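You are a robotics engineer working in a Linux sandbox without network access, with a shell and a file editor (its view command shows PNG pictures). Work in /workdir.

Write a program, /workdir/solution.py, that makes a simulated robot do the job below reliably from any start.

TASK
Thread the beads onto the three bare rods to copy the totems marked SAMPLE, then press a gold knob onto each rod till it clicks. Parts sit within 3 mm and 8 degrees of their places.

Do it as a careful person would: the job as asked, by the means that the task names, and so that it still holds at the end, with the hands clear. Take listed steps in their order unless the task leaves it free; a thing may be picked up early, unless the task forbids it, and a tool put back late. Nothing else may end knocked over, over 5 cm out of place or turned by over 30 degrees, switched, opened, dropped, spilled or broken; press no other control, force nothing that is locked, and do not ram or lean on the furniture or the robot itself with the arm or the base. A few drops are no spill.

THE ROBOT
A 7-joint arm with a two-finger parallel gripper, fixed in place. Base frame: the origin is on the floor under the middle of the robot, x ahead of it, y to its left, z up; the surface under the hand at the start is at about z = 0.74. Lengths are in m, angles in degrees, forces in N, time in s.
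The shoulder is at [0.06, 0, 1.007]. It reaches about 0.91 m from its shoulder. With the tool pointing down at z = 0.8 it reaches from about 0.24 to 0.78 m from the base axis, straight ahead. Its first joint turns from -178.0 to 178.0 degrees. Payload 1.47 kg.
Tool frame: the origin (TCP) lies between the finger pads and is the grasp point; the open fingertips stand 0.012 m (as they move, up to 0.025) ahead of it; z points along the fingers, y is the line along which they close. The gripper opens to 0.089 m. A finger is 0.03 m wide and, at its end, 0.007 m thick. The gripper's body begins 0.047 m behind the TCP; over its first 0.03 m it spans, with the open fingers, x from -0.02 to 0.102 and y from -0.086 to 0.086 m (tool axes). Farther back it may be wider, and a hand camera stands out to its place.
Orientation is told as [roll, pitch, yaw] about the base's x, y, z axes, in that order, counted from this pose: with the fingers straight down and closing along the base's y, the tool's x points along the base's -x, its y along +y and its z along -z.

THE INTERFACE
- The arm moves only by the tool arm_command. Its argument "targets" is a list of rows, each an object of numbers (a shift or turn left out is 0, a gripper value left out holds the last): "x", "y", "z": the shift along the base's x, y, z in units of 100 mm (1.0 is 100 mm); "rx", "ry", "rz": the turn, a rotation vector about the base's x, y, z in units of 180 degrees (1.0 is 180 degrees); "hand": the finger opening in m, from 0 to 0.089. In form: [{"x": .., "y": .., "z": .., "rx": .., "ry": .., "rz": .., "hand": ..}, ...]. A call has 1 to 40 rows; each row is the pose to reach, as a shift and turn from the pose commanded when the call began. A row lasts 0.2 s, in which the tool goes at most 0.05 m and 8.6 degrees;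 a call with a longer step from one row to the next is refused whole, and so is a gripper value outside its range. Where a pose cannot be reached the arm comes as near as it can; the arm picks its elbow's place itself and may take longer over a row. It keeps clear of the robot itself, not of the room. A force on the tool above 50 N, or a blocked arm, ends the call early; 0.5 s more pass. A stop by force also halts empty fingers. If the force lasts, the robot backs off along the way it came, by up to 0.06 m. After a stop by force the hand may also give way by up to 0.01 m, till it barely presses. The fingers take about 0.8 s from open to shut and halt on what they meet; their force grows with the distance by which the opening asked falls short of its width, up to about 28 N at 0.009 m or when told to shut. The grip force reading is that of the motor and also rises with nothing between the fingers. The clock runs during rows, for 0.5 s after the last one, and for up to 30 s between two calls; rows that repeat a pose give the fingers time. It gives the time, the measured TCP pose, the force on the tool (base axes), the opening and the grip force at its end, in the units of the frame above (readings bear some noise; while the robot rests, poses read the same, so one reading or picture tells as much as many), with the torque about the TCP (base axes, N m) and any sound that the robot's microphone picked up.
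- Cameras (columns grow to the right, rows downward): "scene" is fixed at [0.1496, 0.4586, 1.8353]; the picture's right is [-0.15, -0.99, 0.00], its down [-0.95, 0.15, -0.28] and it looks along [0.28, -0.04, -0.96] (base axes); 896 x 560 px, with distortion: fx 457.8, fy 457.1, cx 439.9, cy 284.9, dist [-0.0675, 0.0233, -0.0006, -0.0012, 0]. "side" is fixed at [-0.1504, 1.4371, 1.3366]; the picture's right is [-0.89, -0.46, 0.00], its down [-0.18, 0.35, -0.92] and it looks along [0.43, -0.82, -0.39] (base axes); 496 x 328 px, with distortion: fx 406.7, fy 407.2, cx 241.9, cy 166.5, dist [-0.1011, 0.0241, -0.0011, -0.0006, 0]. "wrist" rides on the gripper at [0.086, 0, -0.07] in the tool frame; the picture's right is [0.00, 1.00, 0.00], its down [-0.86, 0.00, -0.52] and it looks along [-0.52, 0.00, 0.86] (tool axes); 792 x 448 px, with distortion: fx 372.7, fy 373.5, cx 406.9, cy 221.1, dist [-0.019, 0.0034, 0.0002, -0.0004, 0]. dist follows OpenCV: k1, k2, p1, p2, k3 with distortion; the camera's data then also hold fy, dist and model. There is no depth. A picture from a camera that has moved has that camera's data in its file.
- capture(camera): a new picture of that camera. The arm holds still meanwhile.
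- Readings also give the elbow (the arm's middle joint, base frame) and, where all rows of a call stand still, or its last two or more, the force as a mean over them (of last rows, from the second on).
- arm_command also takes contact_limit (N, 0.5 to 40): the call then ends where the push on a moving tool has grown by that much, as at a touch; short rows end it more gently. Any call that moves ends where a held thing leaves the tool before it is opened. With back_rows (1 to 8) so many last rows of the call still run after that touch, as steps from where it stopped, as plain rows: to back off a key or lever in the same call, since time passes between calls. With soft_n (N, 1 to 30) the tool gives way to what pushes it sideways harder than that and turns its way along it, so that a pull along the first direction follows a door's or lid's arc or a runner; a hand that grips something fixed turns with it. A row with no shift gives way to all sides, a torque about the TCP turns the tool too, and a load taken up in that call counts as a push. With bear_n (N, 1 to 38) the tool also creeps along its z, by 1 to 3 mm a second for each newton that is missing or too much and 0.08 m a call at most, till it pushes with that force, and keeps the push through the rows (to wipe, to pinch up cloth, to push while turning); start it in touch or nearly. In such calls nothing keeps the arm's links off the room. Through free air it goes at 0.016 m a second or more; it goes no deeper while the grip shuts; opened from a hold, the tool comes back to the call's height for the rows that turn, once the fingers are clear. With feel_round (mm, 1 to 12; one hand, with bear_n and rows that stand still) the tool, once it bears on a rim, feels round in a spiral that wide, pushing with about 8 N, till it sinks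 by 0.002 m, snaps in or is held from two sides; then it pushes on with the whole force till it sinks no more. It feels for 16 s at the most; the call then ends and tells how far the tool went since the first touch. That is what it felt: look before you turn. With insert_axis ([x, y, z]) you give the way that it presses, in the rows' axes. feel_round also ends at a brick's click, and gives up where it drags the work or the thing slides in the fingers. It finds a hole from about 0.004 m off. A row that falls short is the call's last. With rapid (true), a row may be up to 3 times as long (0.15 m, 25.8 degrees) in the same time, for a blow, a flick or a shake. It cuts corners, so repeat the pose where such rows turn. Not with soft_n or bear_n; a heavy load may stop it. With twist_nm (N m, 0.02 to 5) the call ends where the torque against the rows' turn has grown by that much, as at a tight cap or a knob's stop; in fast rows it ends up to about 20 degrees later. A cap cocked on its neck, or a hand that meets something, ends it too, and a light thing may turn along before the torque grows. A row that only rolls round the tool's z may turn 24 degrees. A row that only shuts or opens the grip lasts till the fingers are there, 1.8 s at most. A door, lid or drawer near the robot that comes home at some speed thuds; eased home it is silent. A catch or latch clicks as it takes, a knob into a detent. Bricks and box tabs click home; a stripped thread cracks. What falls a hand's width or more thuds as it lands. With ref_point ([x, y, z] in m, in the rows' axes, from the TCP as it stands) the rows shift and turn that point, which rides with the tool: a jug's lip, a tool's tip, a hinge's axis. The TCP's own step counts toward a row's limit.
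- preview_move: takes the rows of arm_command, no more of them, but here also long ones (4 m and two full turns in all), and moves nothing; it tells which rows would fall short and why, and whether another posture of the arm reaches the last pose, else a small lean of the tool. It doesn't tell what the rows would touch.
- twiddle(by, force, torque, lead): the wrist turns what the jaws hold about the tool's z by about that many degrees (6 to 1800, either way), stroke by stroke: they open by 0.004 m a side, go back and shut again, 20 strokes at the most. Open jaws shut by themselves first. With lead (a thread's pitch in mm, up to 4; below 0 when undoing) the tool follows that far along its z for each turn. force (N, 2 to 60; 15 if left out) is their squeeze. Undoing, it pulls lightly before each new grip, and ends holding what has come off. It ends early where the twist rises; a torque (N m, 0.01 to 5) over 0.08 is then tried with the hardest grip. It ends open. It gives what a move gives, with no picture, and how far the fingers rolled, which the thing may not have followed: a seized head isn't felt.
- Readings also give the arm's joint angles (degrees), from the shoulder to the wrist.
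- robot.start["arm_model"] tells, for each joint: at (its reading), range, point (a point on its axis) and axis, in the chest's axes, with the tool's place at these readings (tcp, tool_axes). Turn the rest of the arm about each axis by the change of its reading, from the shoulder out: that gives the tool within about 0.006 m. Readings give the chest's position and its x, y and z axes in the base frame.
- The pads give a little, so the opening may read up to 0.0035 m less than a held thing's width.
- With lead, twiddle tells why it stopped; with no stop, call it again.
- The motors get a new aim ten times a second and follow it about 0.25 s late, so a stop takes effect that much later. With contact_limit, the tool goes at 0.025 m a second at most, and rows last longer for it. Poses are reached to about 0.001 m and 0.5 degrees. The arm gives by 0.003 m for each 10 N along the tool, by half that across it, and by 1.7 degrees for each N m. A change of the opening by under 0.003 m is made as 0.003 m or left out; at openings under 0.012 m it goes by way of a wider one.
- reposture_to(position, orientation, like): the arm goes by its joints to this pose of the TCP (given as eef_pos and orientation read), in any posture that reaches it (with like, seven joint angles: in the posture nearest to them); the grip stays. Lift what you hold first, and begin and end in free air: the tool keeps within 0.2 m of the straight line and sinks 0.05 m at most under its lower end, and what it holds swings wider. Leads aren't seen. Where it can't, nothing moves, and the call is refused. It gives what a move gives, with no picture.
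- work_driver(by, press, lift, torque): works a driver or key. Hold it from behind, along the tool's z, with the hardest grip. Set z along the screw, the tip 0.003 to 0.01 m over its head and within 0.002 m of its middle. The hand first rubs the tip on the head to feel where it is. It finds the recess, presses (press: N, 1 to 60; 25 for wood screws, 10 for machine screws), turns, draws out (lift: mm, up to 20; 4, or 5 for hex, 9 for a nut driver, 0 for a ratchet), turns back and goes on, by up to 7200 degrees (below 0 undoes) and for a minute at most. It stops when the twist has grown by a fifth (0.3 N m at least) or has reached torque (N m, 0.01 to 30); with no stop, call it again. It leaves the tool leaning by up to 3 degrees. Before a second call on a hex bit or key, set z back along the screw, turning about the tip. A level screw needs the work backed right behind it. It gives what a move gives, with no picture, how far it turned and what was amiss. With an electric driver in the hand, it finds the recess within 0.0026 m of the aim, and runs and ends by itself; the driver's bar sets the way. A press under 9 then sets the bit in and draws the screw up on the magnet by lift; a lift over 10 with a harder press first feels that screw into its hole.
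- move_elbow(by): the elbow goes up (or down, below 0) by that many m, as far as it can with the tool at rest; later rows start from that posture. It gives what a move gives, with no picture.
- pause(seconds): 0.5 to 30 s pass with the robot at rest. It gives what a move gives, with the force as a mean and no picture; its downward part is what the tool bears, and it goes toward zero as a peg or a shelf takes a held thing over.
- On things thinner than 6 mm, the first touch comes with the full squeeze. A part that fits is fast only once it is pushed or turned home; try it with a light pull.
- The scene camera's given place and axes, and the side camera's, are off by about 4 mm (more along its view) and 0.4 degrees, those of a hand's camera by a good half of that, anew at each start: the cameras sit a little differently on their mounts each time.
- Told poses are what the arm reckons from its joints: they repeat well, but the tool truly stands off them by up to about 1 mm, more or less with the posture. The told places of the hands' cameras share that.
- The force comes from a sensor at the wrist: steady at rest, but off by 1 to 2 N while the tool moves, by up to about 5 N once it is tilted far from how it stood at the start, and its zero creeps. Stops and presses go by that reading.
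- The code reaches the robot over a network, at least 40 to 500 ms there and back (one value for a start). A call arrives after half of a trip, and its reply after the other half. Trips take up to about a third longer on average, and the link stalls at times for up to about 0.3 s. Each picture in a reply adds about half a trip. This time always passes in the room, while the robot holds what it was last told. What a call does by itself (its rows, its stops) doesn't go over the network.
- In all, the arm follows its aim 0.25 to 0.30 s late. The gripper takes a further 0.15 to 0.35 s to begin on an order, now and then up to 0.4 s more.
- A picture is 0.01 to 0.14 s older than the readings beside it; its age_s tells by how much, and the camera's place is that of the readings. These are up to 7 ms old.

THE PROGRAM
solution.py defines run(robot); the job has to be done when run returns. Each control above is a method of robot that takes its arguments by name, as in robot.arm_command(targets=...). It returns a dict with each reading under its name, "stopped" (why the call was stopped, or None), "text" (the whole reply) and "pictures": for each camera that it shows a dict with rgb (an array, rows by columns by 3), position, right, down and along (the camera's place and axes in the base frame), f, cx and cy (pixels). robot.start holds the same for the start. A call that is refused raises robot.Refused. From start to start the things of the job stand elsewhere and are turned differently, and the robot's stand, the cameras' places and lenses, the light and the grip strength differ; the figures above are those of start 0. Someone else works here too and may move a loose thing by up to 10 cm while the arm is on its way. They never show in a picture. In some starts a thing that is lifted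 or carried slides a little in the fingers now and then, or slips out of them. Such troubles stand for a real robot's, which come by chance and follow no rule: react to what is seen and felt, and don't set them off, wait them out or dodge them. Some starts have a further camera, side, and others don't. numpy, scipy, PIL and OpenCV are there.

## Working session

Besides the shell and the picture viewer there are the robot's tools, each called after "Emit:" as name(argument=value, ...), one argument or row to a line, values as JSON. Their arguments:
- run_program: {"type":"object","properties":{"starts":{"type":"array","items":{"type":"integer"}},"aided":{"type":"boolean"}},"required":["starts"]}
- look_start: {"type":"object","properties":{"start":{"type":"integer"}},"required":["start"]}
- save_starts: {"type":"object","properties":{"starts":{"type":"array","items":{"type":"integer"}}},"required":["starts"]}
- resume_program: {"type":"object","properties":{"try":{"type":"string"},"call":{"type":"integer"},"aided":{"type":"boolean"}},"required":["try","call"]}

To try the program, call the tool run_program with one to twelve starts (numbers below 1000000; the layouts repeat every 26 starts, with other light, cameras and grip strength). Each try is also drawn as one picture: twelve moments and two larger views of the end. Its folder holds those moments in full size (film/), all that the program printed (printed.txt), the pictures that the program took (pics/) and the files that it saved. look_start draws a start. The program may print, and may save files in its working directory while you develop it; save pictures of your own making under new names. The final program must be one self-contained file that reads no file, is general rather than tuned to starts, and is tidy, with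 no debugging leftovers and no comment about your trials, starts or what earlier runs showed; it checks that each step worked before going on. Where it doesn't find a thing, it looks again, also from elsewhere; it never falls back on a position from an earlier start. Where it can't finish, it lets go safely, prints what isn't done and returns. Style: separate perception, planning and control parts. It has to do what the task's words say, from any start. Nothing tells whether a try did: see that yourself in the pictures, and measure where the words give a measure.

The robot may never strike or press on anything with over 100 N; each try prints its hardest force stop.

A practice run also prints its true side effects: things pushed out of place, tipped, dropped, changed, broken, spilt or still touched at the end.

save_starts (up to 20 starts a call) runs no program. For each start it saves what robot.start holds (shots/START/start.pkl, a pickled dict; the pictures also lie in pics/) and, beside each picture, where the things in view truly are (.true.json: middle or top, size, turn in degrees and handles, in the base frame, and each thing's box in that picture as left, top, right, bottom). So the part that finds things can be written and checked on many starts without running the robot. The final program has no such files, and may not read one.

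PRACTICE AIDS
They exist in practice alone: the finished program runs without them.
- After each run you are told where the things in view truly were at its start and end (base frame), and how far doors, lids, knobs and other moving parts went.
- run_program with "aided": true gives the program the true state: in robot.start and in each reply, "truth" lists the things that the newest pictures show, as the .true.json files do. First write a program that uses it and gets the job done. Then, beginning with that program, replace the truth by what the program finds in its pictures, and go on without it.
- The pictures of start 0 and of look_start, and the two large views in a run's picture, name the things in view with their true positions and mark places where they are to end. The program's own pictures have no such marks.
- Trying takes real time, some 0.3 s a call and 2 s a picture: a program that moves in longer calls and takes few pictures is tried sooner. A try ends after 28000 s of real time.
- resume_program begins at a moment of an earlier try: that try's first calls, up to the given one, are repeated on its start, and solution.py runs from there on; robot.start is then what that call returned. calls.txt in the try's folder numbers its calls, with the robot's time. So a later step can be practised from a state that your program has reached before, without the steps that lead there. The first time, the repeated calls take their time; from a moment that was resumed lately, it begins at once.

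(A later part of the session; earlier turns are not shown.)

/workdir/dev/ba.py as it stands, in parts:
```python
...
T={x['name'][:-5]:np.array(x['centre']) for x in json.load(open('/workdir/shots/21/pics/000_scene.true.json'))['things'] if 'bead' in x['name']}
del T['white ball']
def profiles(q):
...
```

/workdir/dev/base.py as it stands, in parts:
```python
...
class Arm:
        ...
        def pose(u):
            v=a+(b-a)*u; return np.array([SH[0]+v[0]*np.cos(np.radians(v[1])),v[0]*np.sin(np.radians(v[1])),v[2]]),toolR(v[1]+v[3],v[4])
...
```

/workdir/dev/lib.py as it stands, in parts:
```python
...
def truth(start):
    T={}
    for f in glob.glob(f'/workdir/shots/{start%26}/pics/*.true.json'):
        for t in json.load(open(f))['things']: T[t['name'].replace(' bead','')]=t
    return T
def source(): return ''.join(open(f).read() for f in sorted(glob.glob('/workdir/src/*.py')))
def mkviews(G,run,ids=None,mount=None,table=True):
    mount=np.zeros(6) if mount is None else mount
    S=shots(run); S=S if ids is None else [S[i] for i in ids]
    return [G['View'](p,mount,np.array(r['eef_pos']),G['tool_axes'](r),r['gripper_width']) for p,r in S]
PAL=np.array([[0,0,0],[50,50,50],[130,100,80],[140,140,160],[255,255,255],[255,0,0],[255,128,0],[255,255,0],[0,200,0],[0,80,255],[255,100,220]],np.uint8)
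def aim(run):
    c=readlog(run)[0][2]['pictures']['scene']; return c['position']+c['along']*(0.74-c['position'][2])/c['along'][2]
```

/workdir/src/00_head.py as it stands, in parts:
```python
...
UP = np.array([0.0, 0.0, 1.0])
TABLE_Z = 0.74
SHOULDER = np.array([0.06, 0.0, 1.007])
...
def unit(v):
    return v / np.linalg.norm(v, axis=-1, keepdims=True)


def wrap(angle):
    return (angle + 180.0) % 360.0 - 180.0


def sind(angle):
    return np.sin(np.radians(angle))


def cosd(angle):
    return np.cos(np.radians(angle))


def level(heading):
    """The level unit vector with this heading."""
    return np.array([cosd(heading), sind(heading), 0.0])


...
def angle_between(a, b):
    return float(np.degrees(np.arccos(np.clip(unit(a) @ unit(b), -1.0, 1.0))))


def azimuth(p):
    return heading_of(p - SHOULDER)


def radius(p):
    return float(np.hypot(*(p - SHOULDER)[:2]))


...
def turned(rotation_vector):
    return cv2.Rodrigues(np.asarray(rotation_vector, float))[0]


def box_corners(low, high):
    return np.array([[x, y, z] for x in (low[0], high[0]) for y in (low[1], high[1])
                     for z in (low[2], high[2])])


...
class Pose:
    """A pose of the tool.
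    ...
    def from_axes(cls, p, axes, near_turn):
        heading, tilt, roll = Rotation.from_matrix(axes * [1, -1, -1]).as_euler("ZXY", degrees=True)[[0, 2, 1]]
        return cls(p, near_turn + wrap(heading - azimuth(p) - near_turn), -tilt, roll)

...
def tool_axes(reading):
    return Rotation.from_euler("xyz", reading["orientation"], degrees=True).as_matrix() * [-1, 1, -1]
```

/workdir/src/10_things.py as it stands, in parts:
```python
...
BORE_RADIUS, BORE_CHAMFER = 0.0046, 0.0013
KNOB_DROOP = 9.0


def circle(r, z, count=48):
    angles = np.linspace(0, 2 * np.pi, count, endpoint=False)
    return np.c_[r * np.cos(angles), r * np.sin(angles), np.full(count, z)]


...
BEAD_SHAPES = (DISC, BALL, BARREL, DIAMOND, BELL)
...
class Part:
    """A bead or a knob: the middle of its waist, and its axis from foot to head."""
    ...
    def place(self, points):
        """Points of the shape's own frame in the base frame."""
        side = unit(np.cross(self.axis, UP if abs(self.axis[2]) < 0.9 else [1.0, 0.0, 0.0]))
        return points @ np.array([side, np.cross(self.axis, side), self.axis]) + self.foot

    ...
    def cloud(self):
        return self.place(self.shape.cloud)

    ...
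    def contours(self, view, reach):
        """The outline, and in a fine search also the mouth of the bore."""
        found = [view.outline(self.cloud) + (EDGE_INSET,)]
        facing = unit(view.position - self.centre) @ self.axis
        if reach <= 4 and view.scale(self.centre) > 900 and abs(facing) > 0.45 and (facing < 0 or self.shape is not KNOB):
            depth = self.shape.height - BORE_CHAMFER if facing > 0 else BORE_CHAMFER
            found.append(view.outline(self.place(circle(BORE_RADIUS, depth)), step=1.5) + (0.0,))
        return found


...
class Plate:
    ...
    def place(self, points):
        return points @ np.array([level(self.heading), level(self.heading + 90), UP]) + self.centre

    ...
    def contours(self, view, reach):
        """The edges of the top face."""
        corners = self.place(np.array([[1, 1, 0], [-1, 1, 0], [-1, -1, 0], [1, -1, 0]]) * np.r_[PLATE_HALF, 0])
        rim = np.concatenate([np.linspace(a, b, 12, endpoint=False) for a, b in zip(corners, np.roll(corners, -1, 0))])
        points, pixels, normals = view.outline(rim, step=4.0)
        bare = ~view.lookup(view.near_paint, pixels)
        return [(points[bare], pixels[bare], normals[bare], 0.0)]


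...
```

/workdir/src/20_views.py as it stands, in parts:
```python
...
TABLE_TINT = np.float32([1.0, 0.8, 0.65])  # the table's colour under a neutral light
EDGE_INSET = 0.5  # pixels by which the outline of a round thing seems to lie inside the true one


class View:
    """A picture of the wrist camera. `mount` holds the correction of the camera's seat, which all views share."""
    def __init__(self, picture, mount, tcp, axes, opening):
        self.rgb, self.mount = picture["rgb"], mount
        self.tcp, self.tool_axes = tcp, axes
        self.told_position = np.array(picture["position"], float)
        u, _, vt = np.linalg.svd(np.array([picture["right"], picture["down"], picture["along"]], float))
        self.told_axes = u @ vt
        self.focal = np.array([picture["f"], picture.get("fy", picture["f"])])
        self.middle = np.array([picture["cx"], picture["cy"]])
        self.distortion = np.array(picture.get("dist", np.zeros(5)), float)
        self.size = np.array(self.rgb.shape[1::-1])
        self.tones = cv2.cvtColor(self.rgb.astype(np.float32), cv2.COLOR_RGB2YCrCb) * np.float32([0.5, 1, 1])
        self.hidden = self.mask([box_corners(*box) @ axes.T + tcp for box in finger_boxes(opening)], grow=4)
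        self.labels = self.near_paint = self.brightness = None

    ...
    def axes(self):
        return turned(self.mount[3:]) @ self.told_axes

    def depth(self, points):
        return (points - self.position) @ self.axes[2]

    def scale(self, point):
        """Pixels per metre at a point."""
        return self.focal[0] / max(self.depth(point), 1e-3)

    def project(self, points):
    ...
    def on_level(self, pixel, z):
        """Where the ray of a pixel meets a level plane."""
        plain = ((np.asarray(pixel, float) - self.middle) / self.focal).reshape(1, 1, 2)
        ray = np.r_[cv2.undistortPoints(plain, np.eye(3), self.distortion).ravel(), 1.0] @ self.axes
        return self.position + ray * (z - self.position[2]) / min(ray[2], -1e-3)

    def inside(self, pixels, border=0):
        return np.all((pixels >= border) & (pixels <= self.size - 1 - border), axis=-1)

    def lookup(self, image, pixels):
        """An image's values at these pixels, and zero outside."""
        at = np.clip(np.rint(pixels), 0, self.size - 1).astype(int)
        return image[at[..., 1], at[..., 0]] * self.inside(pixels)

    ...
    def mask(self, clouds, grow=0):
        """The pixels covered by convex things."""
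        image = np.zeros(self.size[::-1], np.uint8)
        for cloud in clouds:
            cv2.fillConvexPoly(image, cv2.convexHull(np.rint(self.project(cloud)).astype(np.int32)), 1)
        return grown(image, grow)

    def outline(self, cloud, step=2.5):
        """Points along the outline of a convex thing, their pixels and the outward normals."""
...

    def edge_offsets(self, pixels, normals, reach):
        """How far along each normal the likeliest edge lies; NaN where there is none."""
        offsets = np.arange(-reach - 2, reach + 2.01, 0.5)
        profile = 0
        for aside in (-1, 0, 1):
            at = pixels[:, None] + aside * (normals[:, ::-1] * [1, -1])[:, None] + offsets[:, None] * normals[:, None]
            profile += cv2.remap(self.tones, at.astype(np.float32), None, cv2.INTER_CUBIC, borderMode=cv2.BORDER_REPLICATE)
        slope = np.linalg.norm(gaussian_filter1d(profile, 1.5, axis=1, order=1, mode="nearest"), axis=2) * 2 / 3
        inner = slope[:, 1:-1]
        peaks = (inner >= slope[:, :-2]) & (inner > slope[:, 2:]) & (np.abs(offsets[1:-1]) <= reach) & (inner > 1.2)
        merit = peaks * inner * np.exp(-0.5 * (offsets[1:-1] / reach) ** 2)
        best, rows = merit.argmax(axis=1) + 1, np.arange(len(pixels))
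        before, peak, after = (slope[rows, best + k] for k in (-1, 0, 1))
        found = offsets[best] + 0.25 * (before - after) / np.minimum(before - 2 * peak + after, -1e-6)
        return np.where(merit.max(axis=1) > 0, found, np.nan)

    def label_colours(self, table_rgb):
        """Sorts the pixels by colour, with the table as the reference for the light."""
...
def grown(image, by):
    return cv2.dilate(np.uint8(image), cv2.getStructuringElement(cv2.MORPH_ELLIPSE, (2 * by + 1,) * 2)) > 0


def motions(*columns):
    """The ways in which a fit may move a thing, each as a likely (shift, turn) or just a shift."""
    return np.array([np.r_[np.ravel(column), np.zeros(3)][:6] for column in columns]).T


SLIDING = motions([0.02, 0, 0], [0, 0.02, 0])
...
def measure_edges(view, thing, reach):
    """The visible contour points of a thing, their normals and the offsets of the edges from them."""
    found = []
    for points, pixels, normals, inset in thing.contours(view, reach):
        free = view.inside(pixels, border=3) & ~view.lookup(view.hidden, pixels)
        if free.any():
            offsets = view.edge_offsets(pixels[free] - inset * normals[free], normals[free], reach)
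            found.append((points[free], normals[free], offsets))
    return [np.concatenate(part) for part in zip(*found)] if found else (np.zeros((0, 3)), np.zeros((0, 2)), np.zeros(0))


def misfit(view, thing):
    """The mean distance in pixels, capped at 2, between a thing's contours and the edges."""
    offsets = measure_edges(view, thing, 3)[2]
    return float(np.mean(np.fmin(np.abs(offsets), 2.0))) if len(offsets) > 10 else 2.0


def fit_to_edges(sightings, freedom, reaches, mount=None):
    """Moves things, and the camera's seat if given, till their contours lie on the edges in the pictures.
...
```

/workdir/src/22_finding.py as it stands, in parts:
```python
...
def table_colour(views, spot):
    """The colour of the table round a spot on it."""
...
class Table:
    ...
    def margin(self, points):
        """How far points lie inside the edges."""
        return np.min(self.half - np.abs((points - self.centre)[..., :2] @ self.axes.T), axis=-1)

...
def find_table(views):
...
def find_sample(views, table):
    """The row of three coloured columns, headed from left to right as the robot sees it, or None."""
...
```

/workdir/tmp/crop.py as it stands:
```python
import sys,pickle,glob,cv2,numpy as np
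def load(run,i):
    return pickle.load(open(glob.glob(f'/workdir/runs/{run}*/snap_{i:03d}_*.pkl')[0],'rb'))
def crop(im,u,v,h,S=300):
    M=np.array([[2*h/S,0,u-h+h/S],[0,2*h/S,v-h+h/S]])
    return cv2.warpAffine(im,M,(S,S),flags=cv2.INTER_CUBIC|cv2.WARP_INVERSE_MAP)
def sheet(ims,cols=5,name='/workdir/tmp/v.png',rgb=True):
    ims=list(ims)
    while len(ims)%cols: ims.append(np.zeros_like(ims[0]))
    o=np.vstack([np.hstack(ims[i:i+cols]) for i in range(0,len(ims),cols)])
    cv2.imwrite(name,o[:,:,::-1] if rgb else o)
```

View /workdir/tmp/v.png

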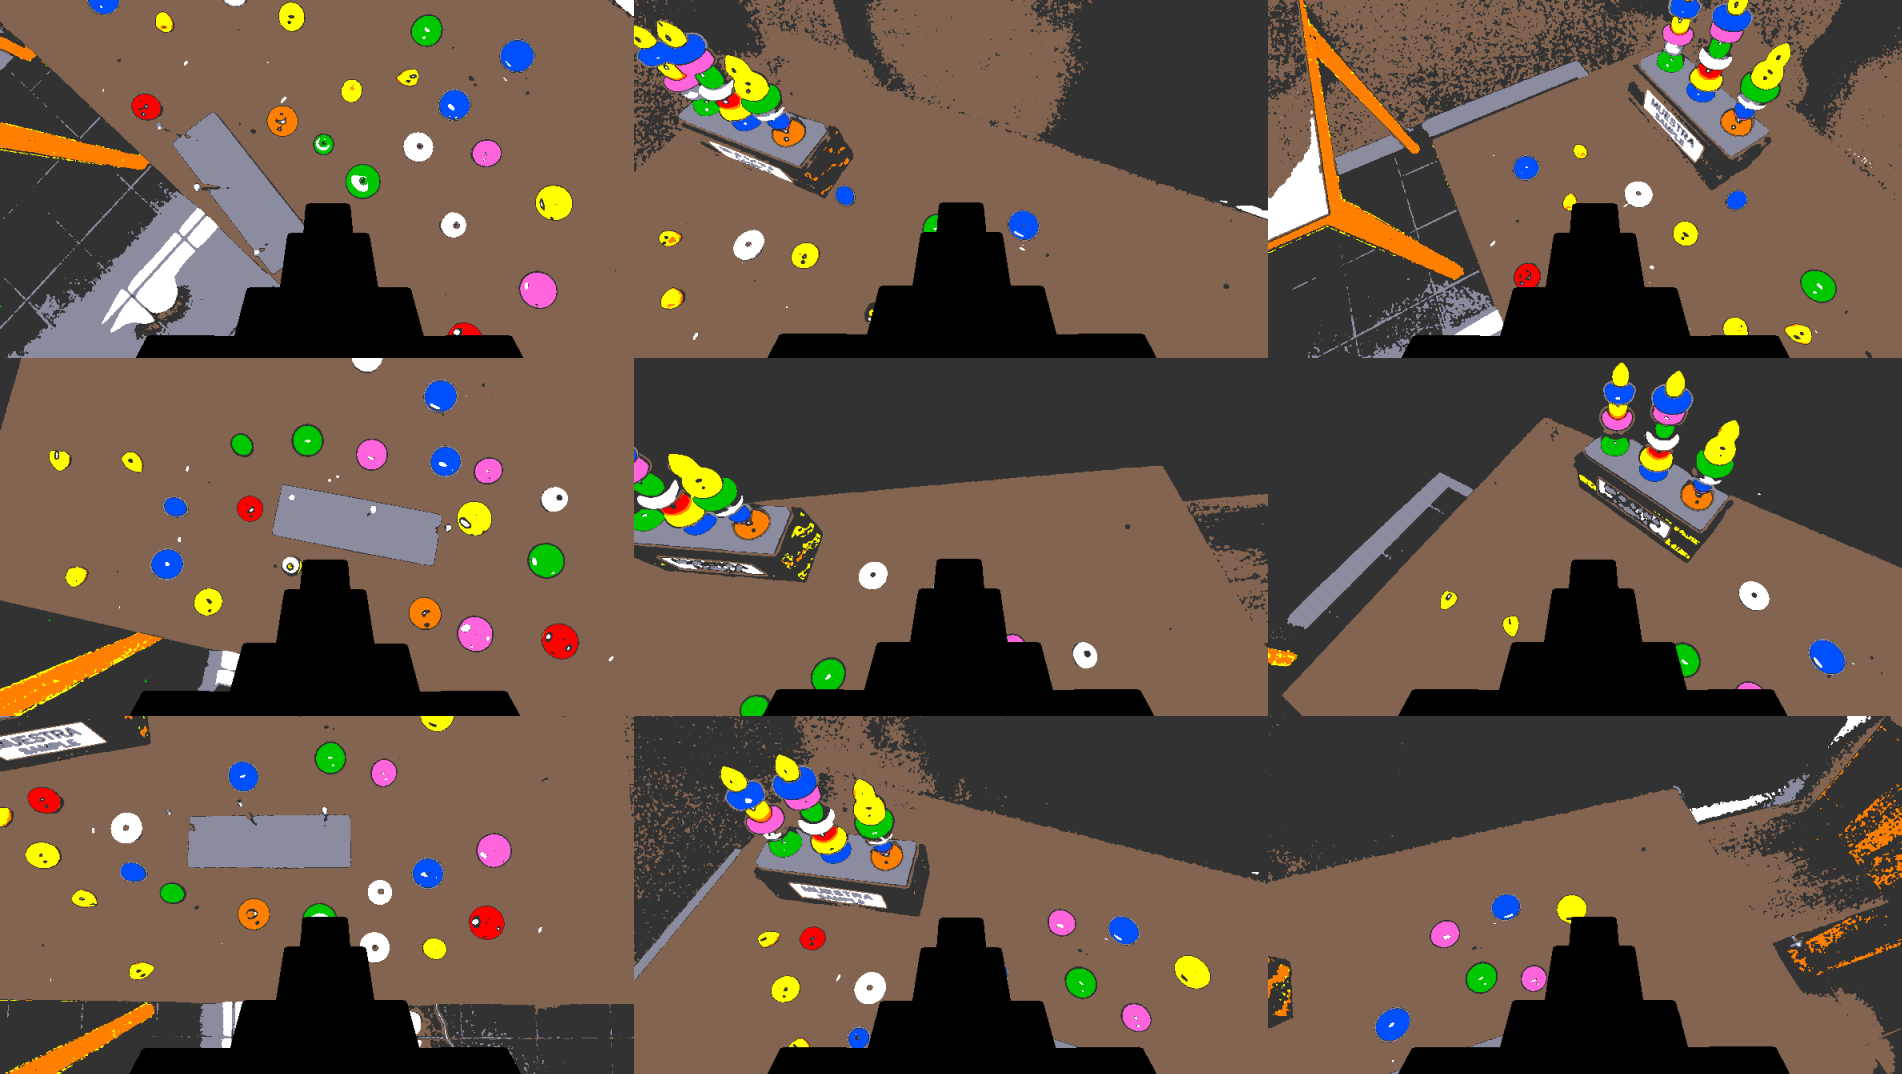

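```bash
cd /workdir/src && cat >> 22_finding.py <<'E'


def resting(colour, shape, spot, axis):
    """A part with this axis whose lowest point touches the table."""
    part = Part(colour, shape, spot, unit(axis))
    part.centre = part.centre + UP * (TABLE_Z - part.cloud[:, 2].min())
    return part


def leaning(lean, heading):
    return cosd(lean) * UP + sind(lean) * level(heading)


def colour_blobs(view, ignored):
    """The colour and the convex outline of each patch of paint."""
    labels = np.where(ignored, UNSEEN, view.labels)
    for colour, label in LABELS.items():
        warm = (labels == LABELS["orange"]) & (view.brightness < 0.9) if colour == "yellow" else False
        patch = cv2.morphologyEx(np.uint8((labels == label) | warm), cv2.MORPH_CLOSE, np.ones((3, 3)))
        patch = cv2.morphologyEx(patch, cv2.MORPH_OPEN, np.ones((2, 2)))
        for contour in cv2.findContours(patch, cv2.RETR_EXTERNAL, cv2.CHAIN_APPROX_SIMPLE)[0]:
            hull = cv2.convexHull(contour)
            if cv2.contourArea(hull) > 60:
                yield colour, hull


def centroid(polygon):
    moments = cv2.moments(np.float32(polygon))
    return np.array([moments["m10"], moments["m01"]]) / moments["m00"]


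def best_fit(view, colour, hull, guesses, keep):
    """Of these (shape, axis) guesses, the one that suits a patch best, and its misfit."""
    middle, area, fits = centroid(hull), cv2.contourArea(hull), []
    for shape, axis in guesses:
        part = resting("gold" if shape is KNOB else colour, shape, view.on_level(middle, TABLE_Z + 0.012), axis)
        pixels = view.outline(part.cloud)[1]
        part.centre = part.centre + view.on_level(middle, part.centre[2]) - view.on_level(centroid(pixels), part.centre[2])
        if 0.45 < area / cv2.contourArea(np.float32(pixels)) < 1.3:
            fits.append((misfit(view, part), part))
    fits = [part for _, part in sorted(fits, key=lambda fit: fit[0])[:keep]]
    for part in fits:
        freedom = SLIDING if abs(part.axis[2]) > 0.999 else SLIDING_AND_TURNING
        if part.shape is BALL and freedom is not SLIDING:
            freedom = np.c_[freedom, motions(np.r_[0, 0, 0, 0.2 * unit(np.cross(UP, part.axis))])]
        fit_to_edges([(view, part)], {part: freedom}, (max(4, round(0.004 * view.scale(part.centre))), 4, 2))
    return min(((misfit(view, part), part) for part in fits), key=lambda fit: fit[0], default=(2.0, None))


STANDING = [(shape, UP) for shape in BEAD_SHAPES]
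LYING_KNOB = [(KNOB, leaning(90 + KNOB_DROOP, heading)) for heading in range(0, 360, 20)]
FALLEN = ([(shape, level(heading)) for shape in (BARREL, DIAMOND, DISC) for heading in range(0, 180, 15)]
          + [(BALL, leaning(lean, heading)) for lean in (45, 65, 85) for heading in range(0, 360, 15)]
          + [(BELL, -UP)])


def detect_parts(view, table, ignored):
    """The loose parts that a picture shows whole, each with its misfit."""
    found = []
    for colour, hull in colour_blobs(view, ignored):
        spot = view.on_level(centroid(hull), TABLE_Z + 0.012)
        patch = cv2.fillConvexPoly(np.zeros(view.labels.shape, np.uint8), hull, 1) > 0
        rim = view.labels[grown(patch, 4) & ~patch]
        cut = not view.inside(hull[:, 0], border=2).all() or np.mean(rim == UNSEEN) > 0.1
        glare = colour == "white" and np.mean(rim > WHITE) > 0.3
        if table.margin(spot) < 0 or cut or glare:
            continue
        guesses = [(STANDING, 5)] + [(LYING_KNOB, 4)] * (colour == "yellow")
        fits = [best_fit(view, colour, hull, *guess) for guess in guesses]
        if min(fit[0] for fit in fits) > 0.55:
            error, part = best_fit(view, colour, hull, FALLEN, 5)
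            fits.append((error + 0.15, part))
        error, part = min(fits, key=lambda fit: fit[0])
        if error < 1.0:
            found.append((part, error))
    return found
E
cat > 30_planning.py <<'E'


# ======================================================================================
# Planning: reach, clearance and routes
# ======================================================================================

UPPER_ARM, FOREARM, FOREARM_KINK = 0.2977, 0.3512, 12.75
FLANGE_TO_TCP, WRIST_OFFSET = 0.247, 0.076
LINK_RADIUS = 0.08


@dataclass
class Posture:
    """The arm with its elbow up."""
    elbow: np.ndarray
    wrist: np.ndarray
    stretch: float  # from the shoulder to the wrist
    wrist_roll: float
    wrist_bend: float
    hand_roll: float

    @property
    def feasible(self):
        return (0.17 < self.stretch < 0.638 and abs(self.wrist_roll) < 125 and 14 < self.wrist_bend < 150
                and abs(self.hand_roll) < 165)


def posture_for(pose):
    x, _, z = pose.axes.T
    wrist = flange = pose.p - FLANGE_TO_TCP * z
    for _ in range(8):
        stretch = np.linalg.norm(wrist - SHOULDER)
        outward, left = unit(wrist - SHOULDER), level(azimuth(wrist) + 90)
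        along = min((stretch ** 2 + UPPER_ARM ** 2 - FOREARM ** 2) / (2 * stretch), UPPER_ARM)
        elbow = SHOULDER + along * outward + np.sqrt(max(UPPER_ARM ** 2 - along ** 2, 0)) * np.cross(outward, left)
        forearm = turned(left * np.radians(FOREARM_KINK)) @ unit(wrist - elbow)
        ahead = unit(forearm - (forearm @ z) * z + 1e-9)
        wrist = (wrist + 3 * (flange - WRIST_OFFSET * ahead)) / 4
    hinge = np.cross(ahead, z)
    wrist_roll = np.degrees(np.arctan2(np.cross(left, hinge) @ forearm, left @ hinge))
    hand_roll = np.degrees(np.arctan2(np.cross(ahead, x) @ z, ahead @ x))
    return Posture(elbow, wrist, stretch, wrist_roll, angle_between(forearm, z), wrap(hand_roll + pose.turn) - pose.turn)
E
cd /workdir; cat > tmp/t.py <<'E'
import sys; sys.path.insert(0,'/workdir/dev')
from lib import *
exec(source()); G=globals()
from crop import load
for run,ids in (('009',(1,2,3,6,11)),('008',(1,2,3,4,5)),('007',(3,9,11)),('005',(1,2))):
    for i in ids:
        try: d=load(run,i); r=d.get('read',d); r['eef_pos']
        except Exception as e: continue
        q=Pose.from_axes(np.array(r['eef_pos']),tool_axes(r),-r['joint angles'][6]); P=posture_for(q)
        print(run,i,round(radius(q.p),2),q.p[2],round(q.turn),round(q.tilt),r['joint angles'],np.array(r['elbow']).round(2),'|',P.elbow.round(2),round(P.stretch,3),round(P.wrist_roll),round(P.wrist_bend),round(P.hand_roll))
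for s in (26,30,33):
    run=f'011_start{s}'; V=mkviews(G,run); tc=table_colour(V,aim(run))
    for v in V: v.label_colours(tc)
    tb=find_table(V); sm=find_sample(V,tb); T=truth(s)
    for v in V:
        t=time.time(); ig=v.mask([sm.place(box_corners((-.135,-.05,-.11),(.135,.05,0))),sm.place(box_corners((-.115,-.03,0),(.115,.03,.18)))])
        out=[]
        for p,e in detect_parts(v,tb,ig):
            n=min(T,key=lambda n:np.linalg.norm(np.array(T[n]['centre'])[:2]-p.centre[:2])); d=np.linalg.norm(np.array(T[n]['centre'])[:2]-p.centre[:2])
            out.append(f"{e:.2f}" if d<0.01 and n==p.name and p.axis[2]>.99 else f"[{p.name} {e:.2f} {p.axis[2]:.1f}{' WRONG '+n if d<0.02 else ''}]")
        print(s,round(time.time()-t,2),' '.join(out))
E
python3 tmp/t.py
```

```text
009 1 0.62 0.7696 35 50 [-9.4, 51.4, 52.4, 109.5, 83.0, 1.4, -138.8] [0.31 0.   1.17] | [0.24 0.12 1.21] 0.47 104 31 -135
009 2 0.62 0.8194 35 50 [-8.7, 41.1, 50.7, 113.7, 77.3, 5.8, -126.0] [0.28 0.01 1.21] | [0.22 0.1  1.24] 0.459 98 30 -128
009 3 0.43 0.9537 123 -49 [16.5, -12.9, 21.6, 142.8, -58.3, 51.9, -65.8] [0.04 0.01 1.3 ] | [ 0.05 -0.01  1.3 ] 0.331 -62 56 -63
009 6 0.43 0.9018 123 -49 [15.2, -5.8, 22.6, 144.4, -67.4, 49.7, -54.8] [0.07 0.02 1.3 ] | [0.08 0.02 1.3 ] 0.321 -69 52 -54
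009 11 0.42 0.9121 120 -48 [18.0, -9.1, 24.6, 145.1, -60.4, 52.0, -58.3] [0.05 0.02 1.3 ] | [0.07 0.01 1.3 ] 0.319 -63 55 -57
008 1 0.71 0.8183 8 5 [49.7, 57.9, -31.2, 61.3, 30.0, 63.1, -21.5] [0.26 0.19 1.12] | [0.29 0.14 1.14] 0.611 1 59 -9
008 2 0.7 0.7682 8 5 [49.9, 61.8, -30.9, 62.9, 33.1, 58.0, -23.3] [0.26 0.2  1.11] | [0.29 0.15 1.12] 0.607 1 53 -9
008 3 0.7 0.799 8 5 [50.0, 59.3, -31.5, 62.2, 31.6, 61.1, -22.5] [0.26 0.19 1.12] | [0.29 0.14 1.13] 0.609 1 57 -9
008 4 0.63 0.8086 -145 5 [75.0, 61.1, -57.5, 74.7, 46.8, 73.5, 122.8] [0.17 0.25 1.12] | [0.25 0.16 1.18] 0.578 -3 62 148
008 5 0.63 0.8015 35 0 [60.2, 45.8, -28.4, 83.9, 24.1, 56.3, -48.1] [0.2  0.2  1.18] | [0.24 0.15 1.19] 0.558 0 53 -35
007 3 0.42 0.9725 -7 0 [64.8, -15.7, -53.5, 125.4, -14.2, 64.7, 18.6] [ 0.08 -0.06  1.3 ] | [0.07 0.   1.3 ] 0.407 0 63 7
007 9 0.53 0.7693 30 25 [89.3, 26.7, -29.1, 126.4, 76.6, 23.5, -95.1] [0.09 0.17 1.25] | [0.14 0.14 1.26] 0.396 62 13 -87
007 11 0.44 0.953 -18 25 [51.5, -20.6, -31.1, 145.0, -35.6, 33.2, 46.6] [ 0.04 -0.06  1.3 ] | [ 0.02 -0.01  1.3 ] 0.31 -17 29 33
26 1.92 [white bell 0.74 1.0 WRONG white diamond] [white bell 0.71 -1.0 WRONG white disc] 0.17 0.15 0.30 [yellow ball 0.12 1.0] [gold knob 0.63 -0.2] [green bell 0.70 -1.0] 0.34
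26 1.78 0.25 0.35 0.25 0.15 [yellow bell 0.63 -1.0 WRONG yellow disc] 0.26 [gold knob 0.95 -0.2] [gold knob 0.71 -0.2] [yellow ball 0.10 1.0] [green disc 0.41 1.0] 0.81 0.14 0.69 [blue bell 0.58 -1.0 WRONG blue disc] [pink bell 0.67 -1.0 WRONG pink disc] [pink ball 0.18 1.0]
26 1.54 0.30 0.68 0.22 0.27 [gold knob 0.85 -0.2] 0.25 0.21 [green disc 0.60 1.0] 0.17 [blue bell 0.77 1.0 WRONG blue diamond] [blue bell 0.68 -1.0 WRONG blue disc] 0.39 [pink ball 0.15 1.0]
26 0.24 0.17 [blue diamond 0.64 1.0 WRONG blue disc]
26 0.56 [white bell 0.69 -1.0 WRONG white disc] [gold knob 0.64 -0.2] [yellow ball 0.09 1.0] [gold knob 0.55 -0.2] 0.43 0.14
26 0.59 0.30 [gold knob 0.96 -0.2] [yellow ball 0.08 1.0] [gold knob 0.64 -0.2] 0.18 0.16 0.12
26 0.91 0.13 [gold knob 0.58 -0.2] [gold knob 0.48 -0.2] 0.11
30 1.13 0.52 0.42 [yellow ball 0.44 1.0] [gold knob 0.54 -0.2] [gold knob 0.63 -0.2] [gold knob 0.82 -0.2] 0.24 0.40 0.08 0.18 0.52
30 2.07 0.12 [red bell 0.57 -1.0] 0.45 0.17 [yellow ball 0.45 1.0] [gold knob 0.19 -0.2] 0.52 [gold knob 0.43 -0.2] [gold knob 0.76 -0.2] [green diamond 0.75 1.0] 0.34 [green diamond 0.19 1.0 WRONG green bell] 0.21 0.21 0.61 0.59 0.65 [pink ball 0.39 1.0] 0.37
30 1.74 0.69 0.09 0.51 [red disc 0.35 1.0] 0.21 0.64 0.31 0.33 [green bell 0.53 -1.0] 0.48 [blue bell 0.46 -1.0 WRONG blue disc] 0.43 [pink ball 0.19 1.0]
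30 0.66 0.11 [blue bell 0.52 -1.0 WRONG blue disc]
30 0.09 0.09 0.18
30 0.66 0.41 [gold knob 0.42 -0.2] [gold knob 0.74 -0.2] [blue bell 0.73 -1.0 WRONG blue disc]
30 0.38 [gold knob 0.49 -0.2] [gold knob 0.81 -0.2]
33 0.86 0.57 0.08 [red disc 0.24 1.0] 0.33 [gold knob 0.94 -0.2 WRONG yellow barrel] [yellow bell 0.64 -1.0 WRONG yellow disc] [green bell 0.64 -1.0] 0.24 0.52 [pink ball 0.15 1.0] 0.56
33 0.82 0.07 [white bell 0.64 -1.0 WRONG white disc] [red bell 0.68 1.0] 0.37 0.10 [gold knob 0.78 -0.2] 0.34 [gold knob 0.51 -0.2] [yellow ball 0.23 1.0] 0.24 0.12 0.17 0.39 0.09 [pink bell 0.73 1.0 WRONG pink disc] [pink ball 0.09 1.0]
33 0.62 0.15 0.54 0.08 [gold knob 0.63 -0.2] [gold knob 0.58 -0.2] [yellow ball 0.11 1.0] [green bell 0.73 -1.0] 0.43 0.40 0.27 0.09
33 0.24 0.54 0.30 [yellow ball 0.13 1.0] [gold knob 0.81 -0.2]
33 0.68 0.38 0.25 [yellow ball 0.21 1.0] [yellow disc 0.60 0.0 WRONG yellow disc] [gold knob 0.68 -0.2] 0.10 0.61 [pink ball 0.12 1.0] 0.63
33 0.41 0.09 0.08 0.45 0.83
33 0.4 [yellow bell 0.59 -1.0 WRONG yellow disc]
```

```bash
cd /workdir; cat >> dev/lib.py <<'E'
def show(G,v,things,ctr=None,h=None,S=260,reach=3,gamma=0.8,text=None):
    C=[c for t in things for c in t.contours(v,reach)]; allp=np.concatenate([c[1] for c in C])
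    ctr=(allp.min(0)+allp.max(0))/2 if ctr is None else ctr; h=np.ptp(allp,axis=0).max()*0.62+2 if h is None else h
    im=crop((255*(v.rgb/255.)**gamma).astype(np.uint8),ctr[0],ctr[1],h,S).copy(); T=lambda x:tuple(np.round(((x-ctr+h)*S/(2*h)-0.5)*16).astype(int))
    for p in allp: cv2.circle(im,T(p),8,(0,255,255),-1,cv2.LINE_AA,4)
    for t in things:
        P,N,O=G['measure_edges'](v,t,reach); k=~np.isnan(O)
        for p in v.project(P[k])+N[k]*O[k,None]: cv2.circle(im,T(p),8,(255,0,0),-1,cv2.LINE_AA,4)
    if text: cv2.putText(im,text,(3,14),0,0.45,(255,255,0),1)
    return im
E
cat > tmp/t.py <<'E'
import sys; sys.path.insert(0,'/workdir/dev')
from lib import *
exec(source()); G=globals()
from crop import load
he=pickle.load(open('/workdir/tmp/he21.pkl','rb')); e=np.r_[he[:3]/1000,np.radians(he[3:])]
ims=[]
V=mkviews(G,'011_start26'); T=truth(26); SH={s.name:s for s in BEAD_SHAPES}
for i,n in ((0,'white disc'),(1,'blue disc'),(1,'pink disc'),(2,'blue diamond'),(0,'white diamond'),(1,'yellow disc')):
    p=resting(n.split()[0],SH[n.split()[1]],np.array(T[n]['centre']),UP); fit_to_edges([(V[i],p)],{p:SLIDING},(5,4,2)); ims.append(show(G,V[i],[p],S=320,text=n))
for run,i,b in (('006',16,(407,200,90)),('006',22,(407,200,90)),('006',26,(407,200,90)),('007',10,(407,300,100)),('006',8,(407,200,60)),('006',10,(407,200,60))):
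    im=load(run,i)['pic']['rgb']; ims.append(crop(im,*b,320))
v=View(load('005',2)['pictures']['wrist'],np.zeros(6),np.zeros(3),np.eye(3),0.05)
for c in ((430,330,60),(430,400,60),(285,300,60),(285,380,60),(560,330,60),(560,400,60)): ims.append(crop(v.rgb,c[0],c[1],c[2],320)[::-1,::-1])
sheet(ims,6)
E
python3 tmp/t.py
```

```text
(no output)
```

View /workdir/tmp/v.png

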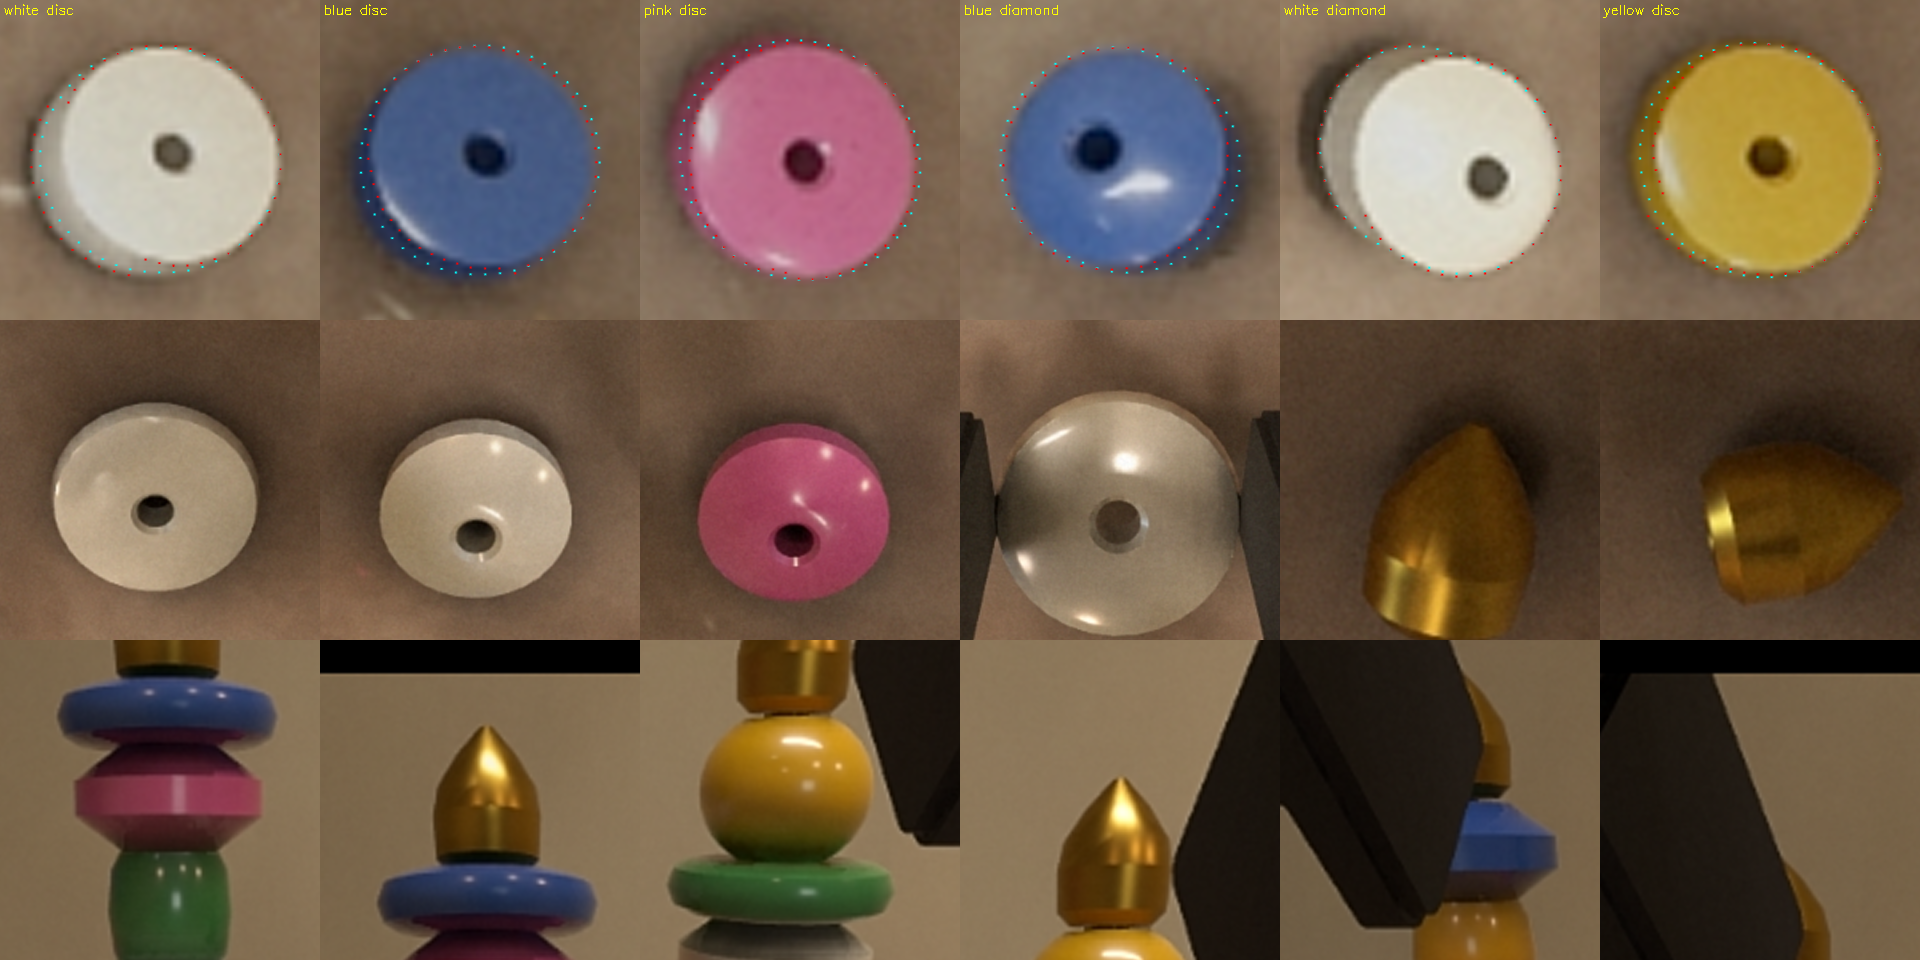

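```bash
cd /workdir; python3 - <<'E'
import re
p='src/20_views.py'; s=open(p).read()
s=s.replace('''        self.tones = cv2.cvtColor(self.rgb.astype(np.float32), cv2.COLOR_RGB2YCrCb) * np.float32([0.5, 1, 1])
''','''        self.tones = self.rgb.astype(np.float32)
''')
s=s.replace('''    def edge_offsets(self, pixels, normals, reach):
        """How far along each normal the likeliest edge lies; NaN where there is none."""''','''    def edge_offsets(self, pixels, normals, reach, shading):
        """How far along each normal the likeliest edge lies; NaN where there is none.

        A change of colour counts in full, a mere change of brightness by the share `shading`.
        """''')
s=s.replace('''        slope = np.linalg.norm(gaussian_filter1d(profile, 1.5, axis=1, order=1, mode="nearest"), axis=2) * 2 / 3
''','''        tone, change = (gaussian_filter1d(profile / 3, 1.5, axis=1, order=k, mode="nearest") * 2 ** k for k in (0, 1))
        hue_change = np.linalg.norm(np.cross(tone, change), axis=2) / (np.linalg.norm(tone.mean(axis=1), axis=1)[:, None] + 10)
        slope = hue_change + shading * np.linalg.norm(change, axis=2)
''')
s=s.replace("(inner > 1.2)","(inner > 0.8 + 2 * shading)")
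s=s.replace('''    for points, pixels, normals, inset in thing.contours(view, reach):''','''    for points, pixels, normals, (inset, shading) in thing.contours(view, reach):''')
s=s.replace("normals[free], reach)","normals[free], reach, shading)")
s=s.replace('''EDGE_INSET = 0.5  # pixels by which the outline of a round thing seems to lie inside the true one
''','')
open(p,'w').write(s)
p='src/10_things.py'; s=open(p).read()
s=s.replace("(EDGE_INSET,)","(OUTLINE_EDGE,)").replace("step=1.5) + (0.0,))","step=1.5) + (CREASE_EDGE,))").replace("normals[bare], 0.0)]","normals[bare], CREASE_EDGE)]")
s=s.replace("KNOB_DROOP = 9.0\n","""KNOB_DROOP = 9.0

# Kinds of edge: the pixels by which it seems to lie inside the true one, and the weight of brightness.
OUTLINE_EDGE, CREASE_EDGE = (0.3, 0.08), (0.0, 0.5)
""")
open(p,'w').write(s)
E
cat > tmp/shape.py <<'E'
import sys; sys.path.insert(0,'/workdir/dev')
from lib import *
exec(source()); G=globals()
from crop import load
SH={s.name:s for s in BEAD_SHAPES}; T=truth(21); mount=np.zeros(6)
V=[]
for i in range(1,30):
    d=load('006',i); r=d['read']; V.append(View(d['pic'],mount,np.array(r['eef_pos']),tool_axes(r),r['gripper_width']))
P=[resting(n.split()[0],SH[n.split()[1]],np.array(t['centre']),UP) for n,t in T.items() if 'base' not in n and n!='white ball']
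S=[(v,p) for v in V for p in P if v.depth(p.centre)>0.05 and np.linalg.norm(p.centre-v.position)<0.4 and v.inside(v.project(p.cloud),5).all() and not v.lookup(v.hidden,v.project(p.cloud)).any()]
t=time.time(); fit_to_edges(S,{p:SLIDING for p in P},(12,6,4,2,2),mount); print(len(S),time.time()-t,mount[:3]*1000,np.degrees(mount[3:]))
print({p.name:((p.centre-T[p.name]['centre'])[:2]*1000).round(1).tolist() for p in P})
from collections import defaultdict
st=defaultdict(lambda:defaultdict(list))
for v,p in S:
    pts,px,N=v.outline(p.cloud); O=v.edge_offsets(px,N,3,0.08); z=(pts-p.foot)@p.axis*1000
    for zz,o in zip(z,O):
        if not np.isnan(o): st[p.name][(round(zz/3)*3,v.scale(p.centre)>1500)].append(o)
for n in sorted(st,key=lambda n:n.split()[::-1]):
    for near in (False,True): 
        row={k[0]:round(float(np.median(L)),1) for k,L in sorted(st[n].items()) if k[1]==near and len(L)>15}
        if row: print(n,near,row)
print({p.name:np.round([misfit(v,q) for v,q in S if q is p],2).tolist()[:8] for p in P})
sheet([show(G,v,[p],S=320,text=p.name) for v,p in S if v.scale(p.centre)>1700][:18],6)
E
python3 tmp/shape.py
```

```text
50 0.9765946865081787 [-0.1664  2.5048  3.0574] [-0.0685 -0.2775 -0.2579]
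{'green bell': [0.3, 0.9], 'pink disc': [0.3, 1.4], 'yellow barrel': [-0.1, 1.0], 'blue diamond': [0.1, 1.0], 'blue bell': [0.1, 0.3], 'yellow disc': [1.1, 1.2], 'red ball': [-0.2, 1.1], 'white disc': [-0.1, 1.1], 'green barrel': [0.5, 1.6], 'pink diamond': [0.8, 0.4], 'blue disc': [0.6, 1.7], 'orange bell': [0.7, 0.3], 'blue barrel': [-0.1, 1.0], 'white diamond': [0.2, 0.3]}
red ball False {6: -2.9, 9: -2.5, 12: -1.7, 27: -0.7, 30: -0.4}
red ball True {9: -2.4, 12: -1.9, 15: -1.3, 21: -1.2, 24: -1.6, 27: -1.4}
blue barrel True {0: 0.2, 6: -0.9, 15: -0.2, 21: 0.0, 27: -0.4}
green barrel False {0: -0.6, 6: -1.0, 15: -0.7, 21: -0.2, 27: -0.2}
green barrel True {0: -0.4, 27: -0.3}
yellow barrel False {6: -0.9, 27: -0.8}
blue bell True {0: -0.7, 3: -0.5, 6: 0.5, 9: -0.6, 15: -0.6, 18: -0.2}
green bell False {0: -0.7, 3: -0.5, 6: -0.5, 9: -0.7, 15: -0.6, 18: -0.6}
orange bell True {0: -0.4, 3: -0.5, 6: 0.2, 9: 0.1, 15: -0.2, 18: -1.8}
blue diamond False {6: -0.7, 18: -0.3}
blue diamond True {6: -0.9, 18: -0.3}
pink diamond True {6: -0.8, 18: -0.2}
white diamond True {6: -0.5, 18: -0.4}
blue disc True {6: -0.7, 9: 0.3}
pink disc False {3: 0.4, 6: -0.7, 9: 0.1, 12: 0.0}
white disc True {3: 0.4, 6: -0.2, 9: 1.0}
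yellow disc True {3: -0.3, 6: -1.5, 9: -0.2, 12: -0.3}
{'green bell': [0.36, 0.5, 0.36, 0.35, 0.42, 0.65, 0.41], 'pink disc': [0.88, 0.66, 0.69, 0.47], 'yellow barrel': [0.47, 0.58], 'blue diamond': [0.46, 0.62, 0.79, 0.74, 0.55, 0.87, 0.6], 'blue bell': [0.54, 0.49], 'yellow disc': [0.5, 0.6], 'red ball': [0.91, 0.81, 1.01, 1.09], 'white disc': [0.69, 0.68, 0.77], 'green barrel': [0.71, 0.32, 0.74, 0.68, 0.38, 0.54], 'pink diamond': [0.34, 0.61], 'blue disc': [0.92, 0.91], 'orange bell': [0.54, 0.84, 0.56], 'blue barrel': [0.63, 0.54], 'white diamond': [0.41, 0.25, 0.58, 0.39]}
```

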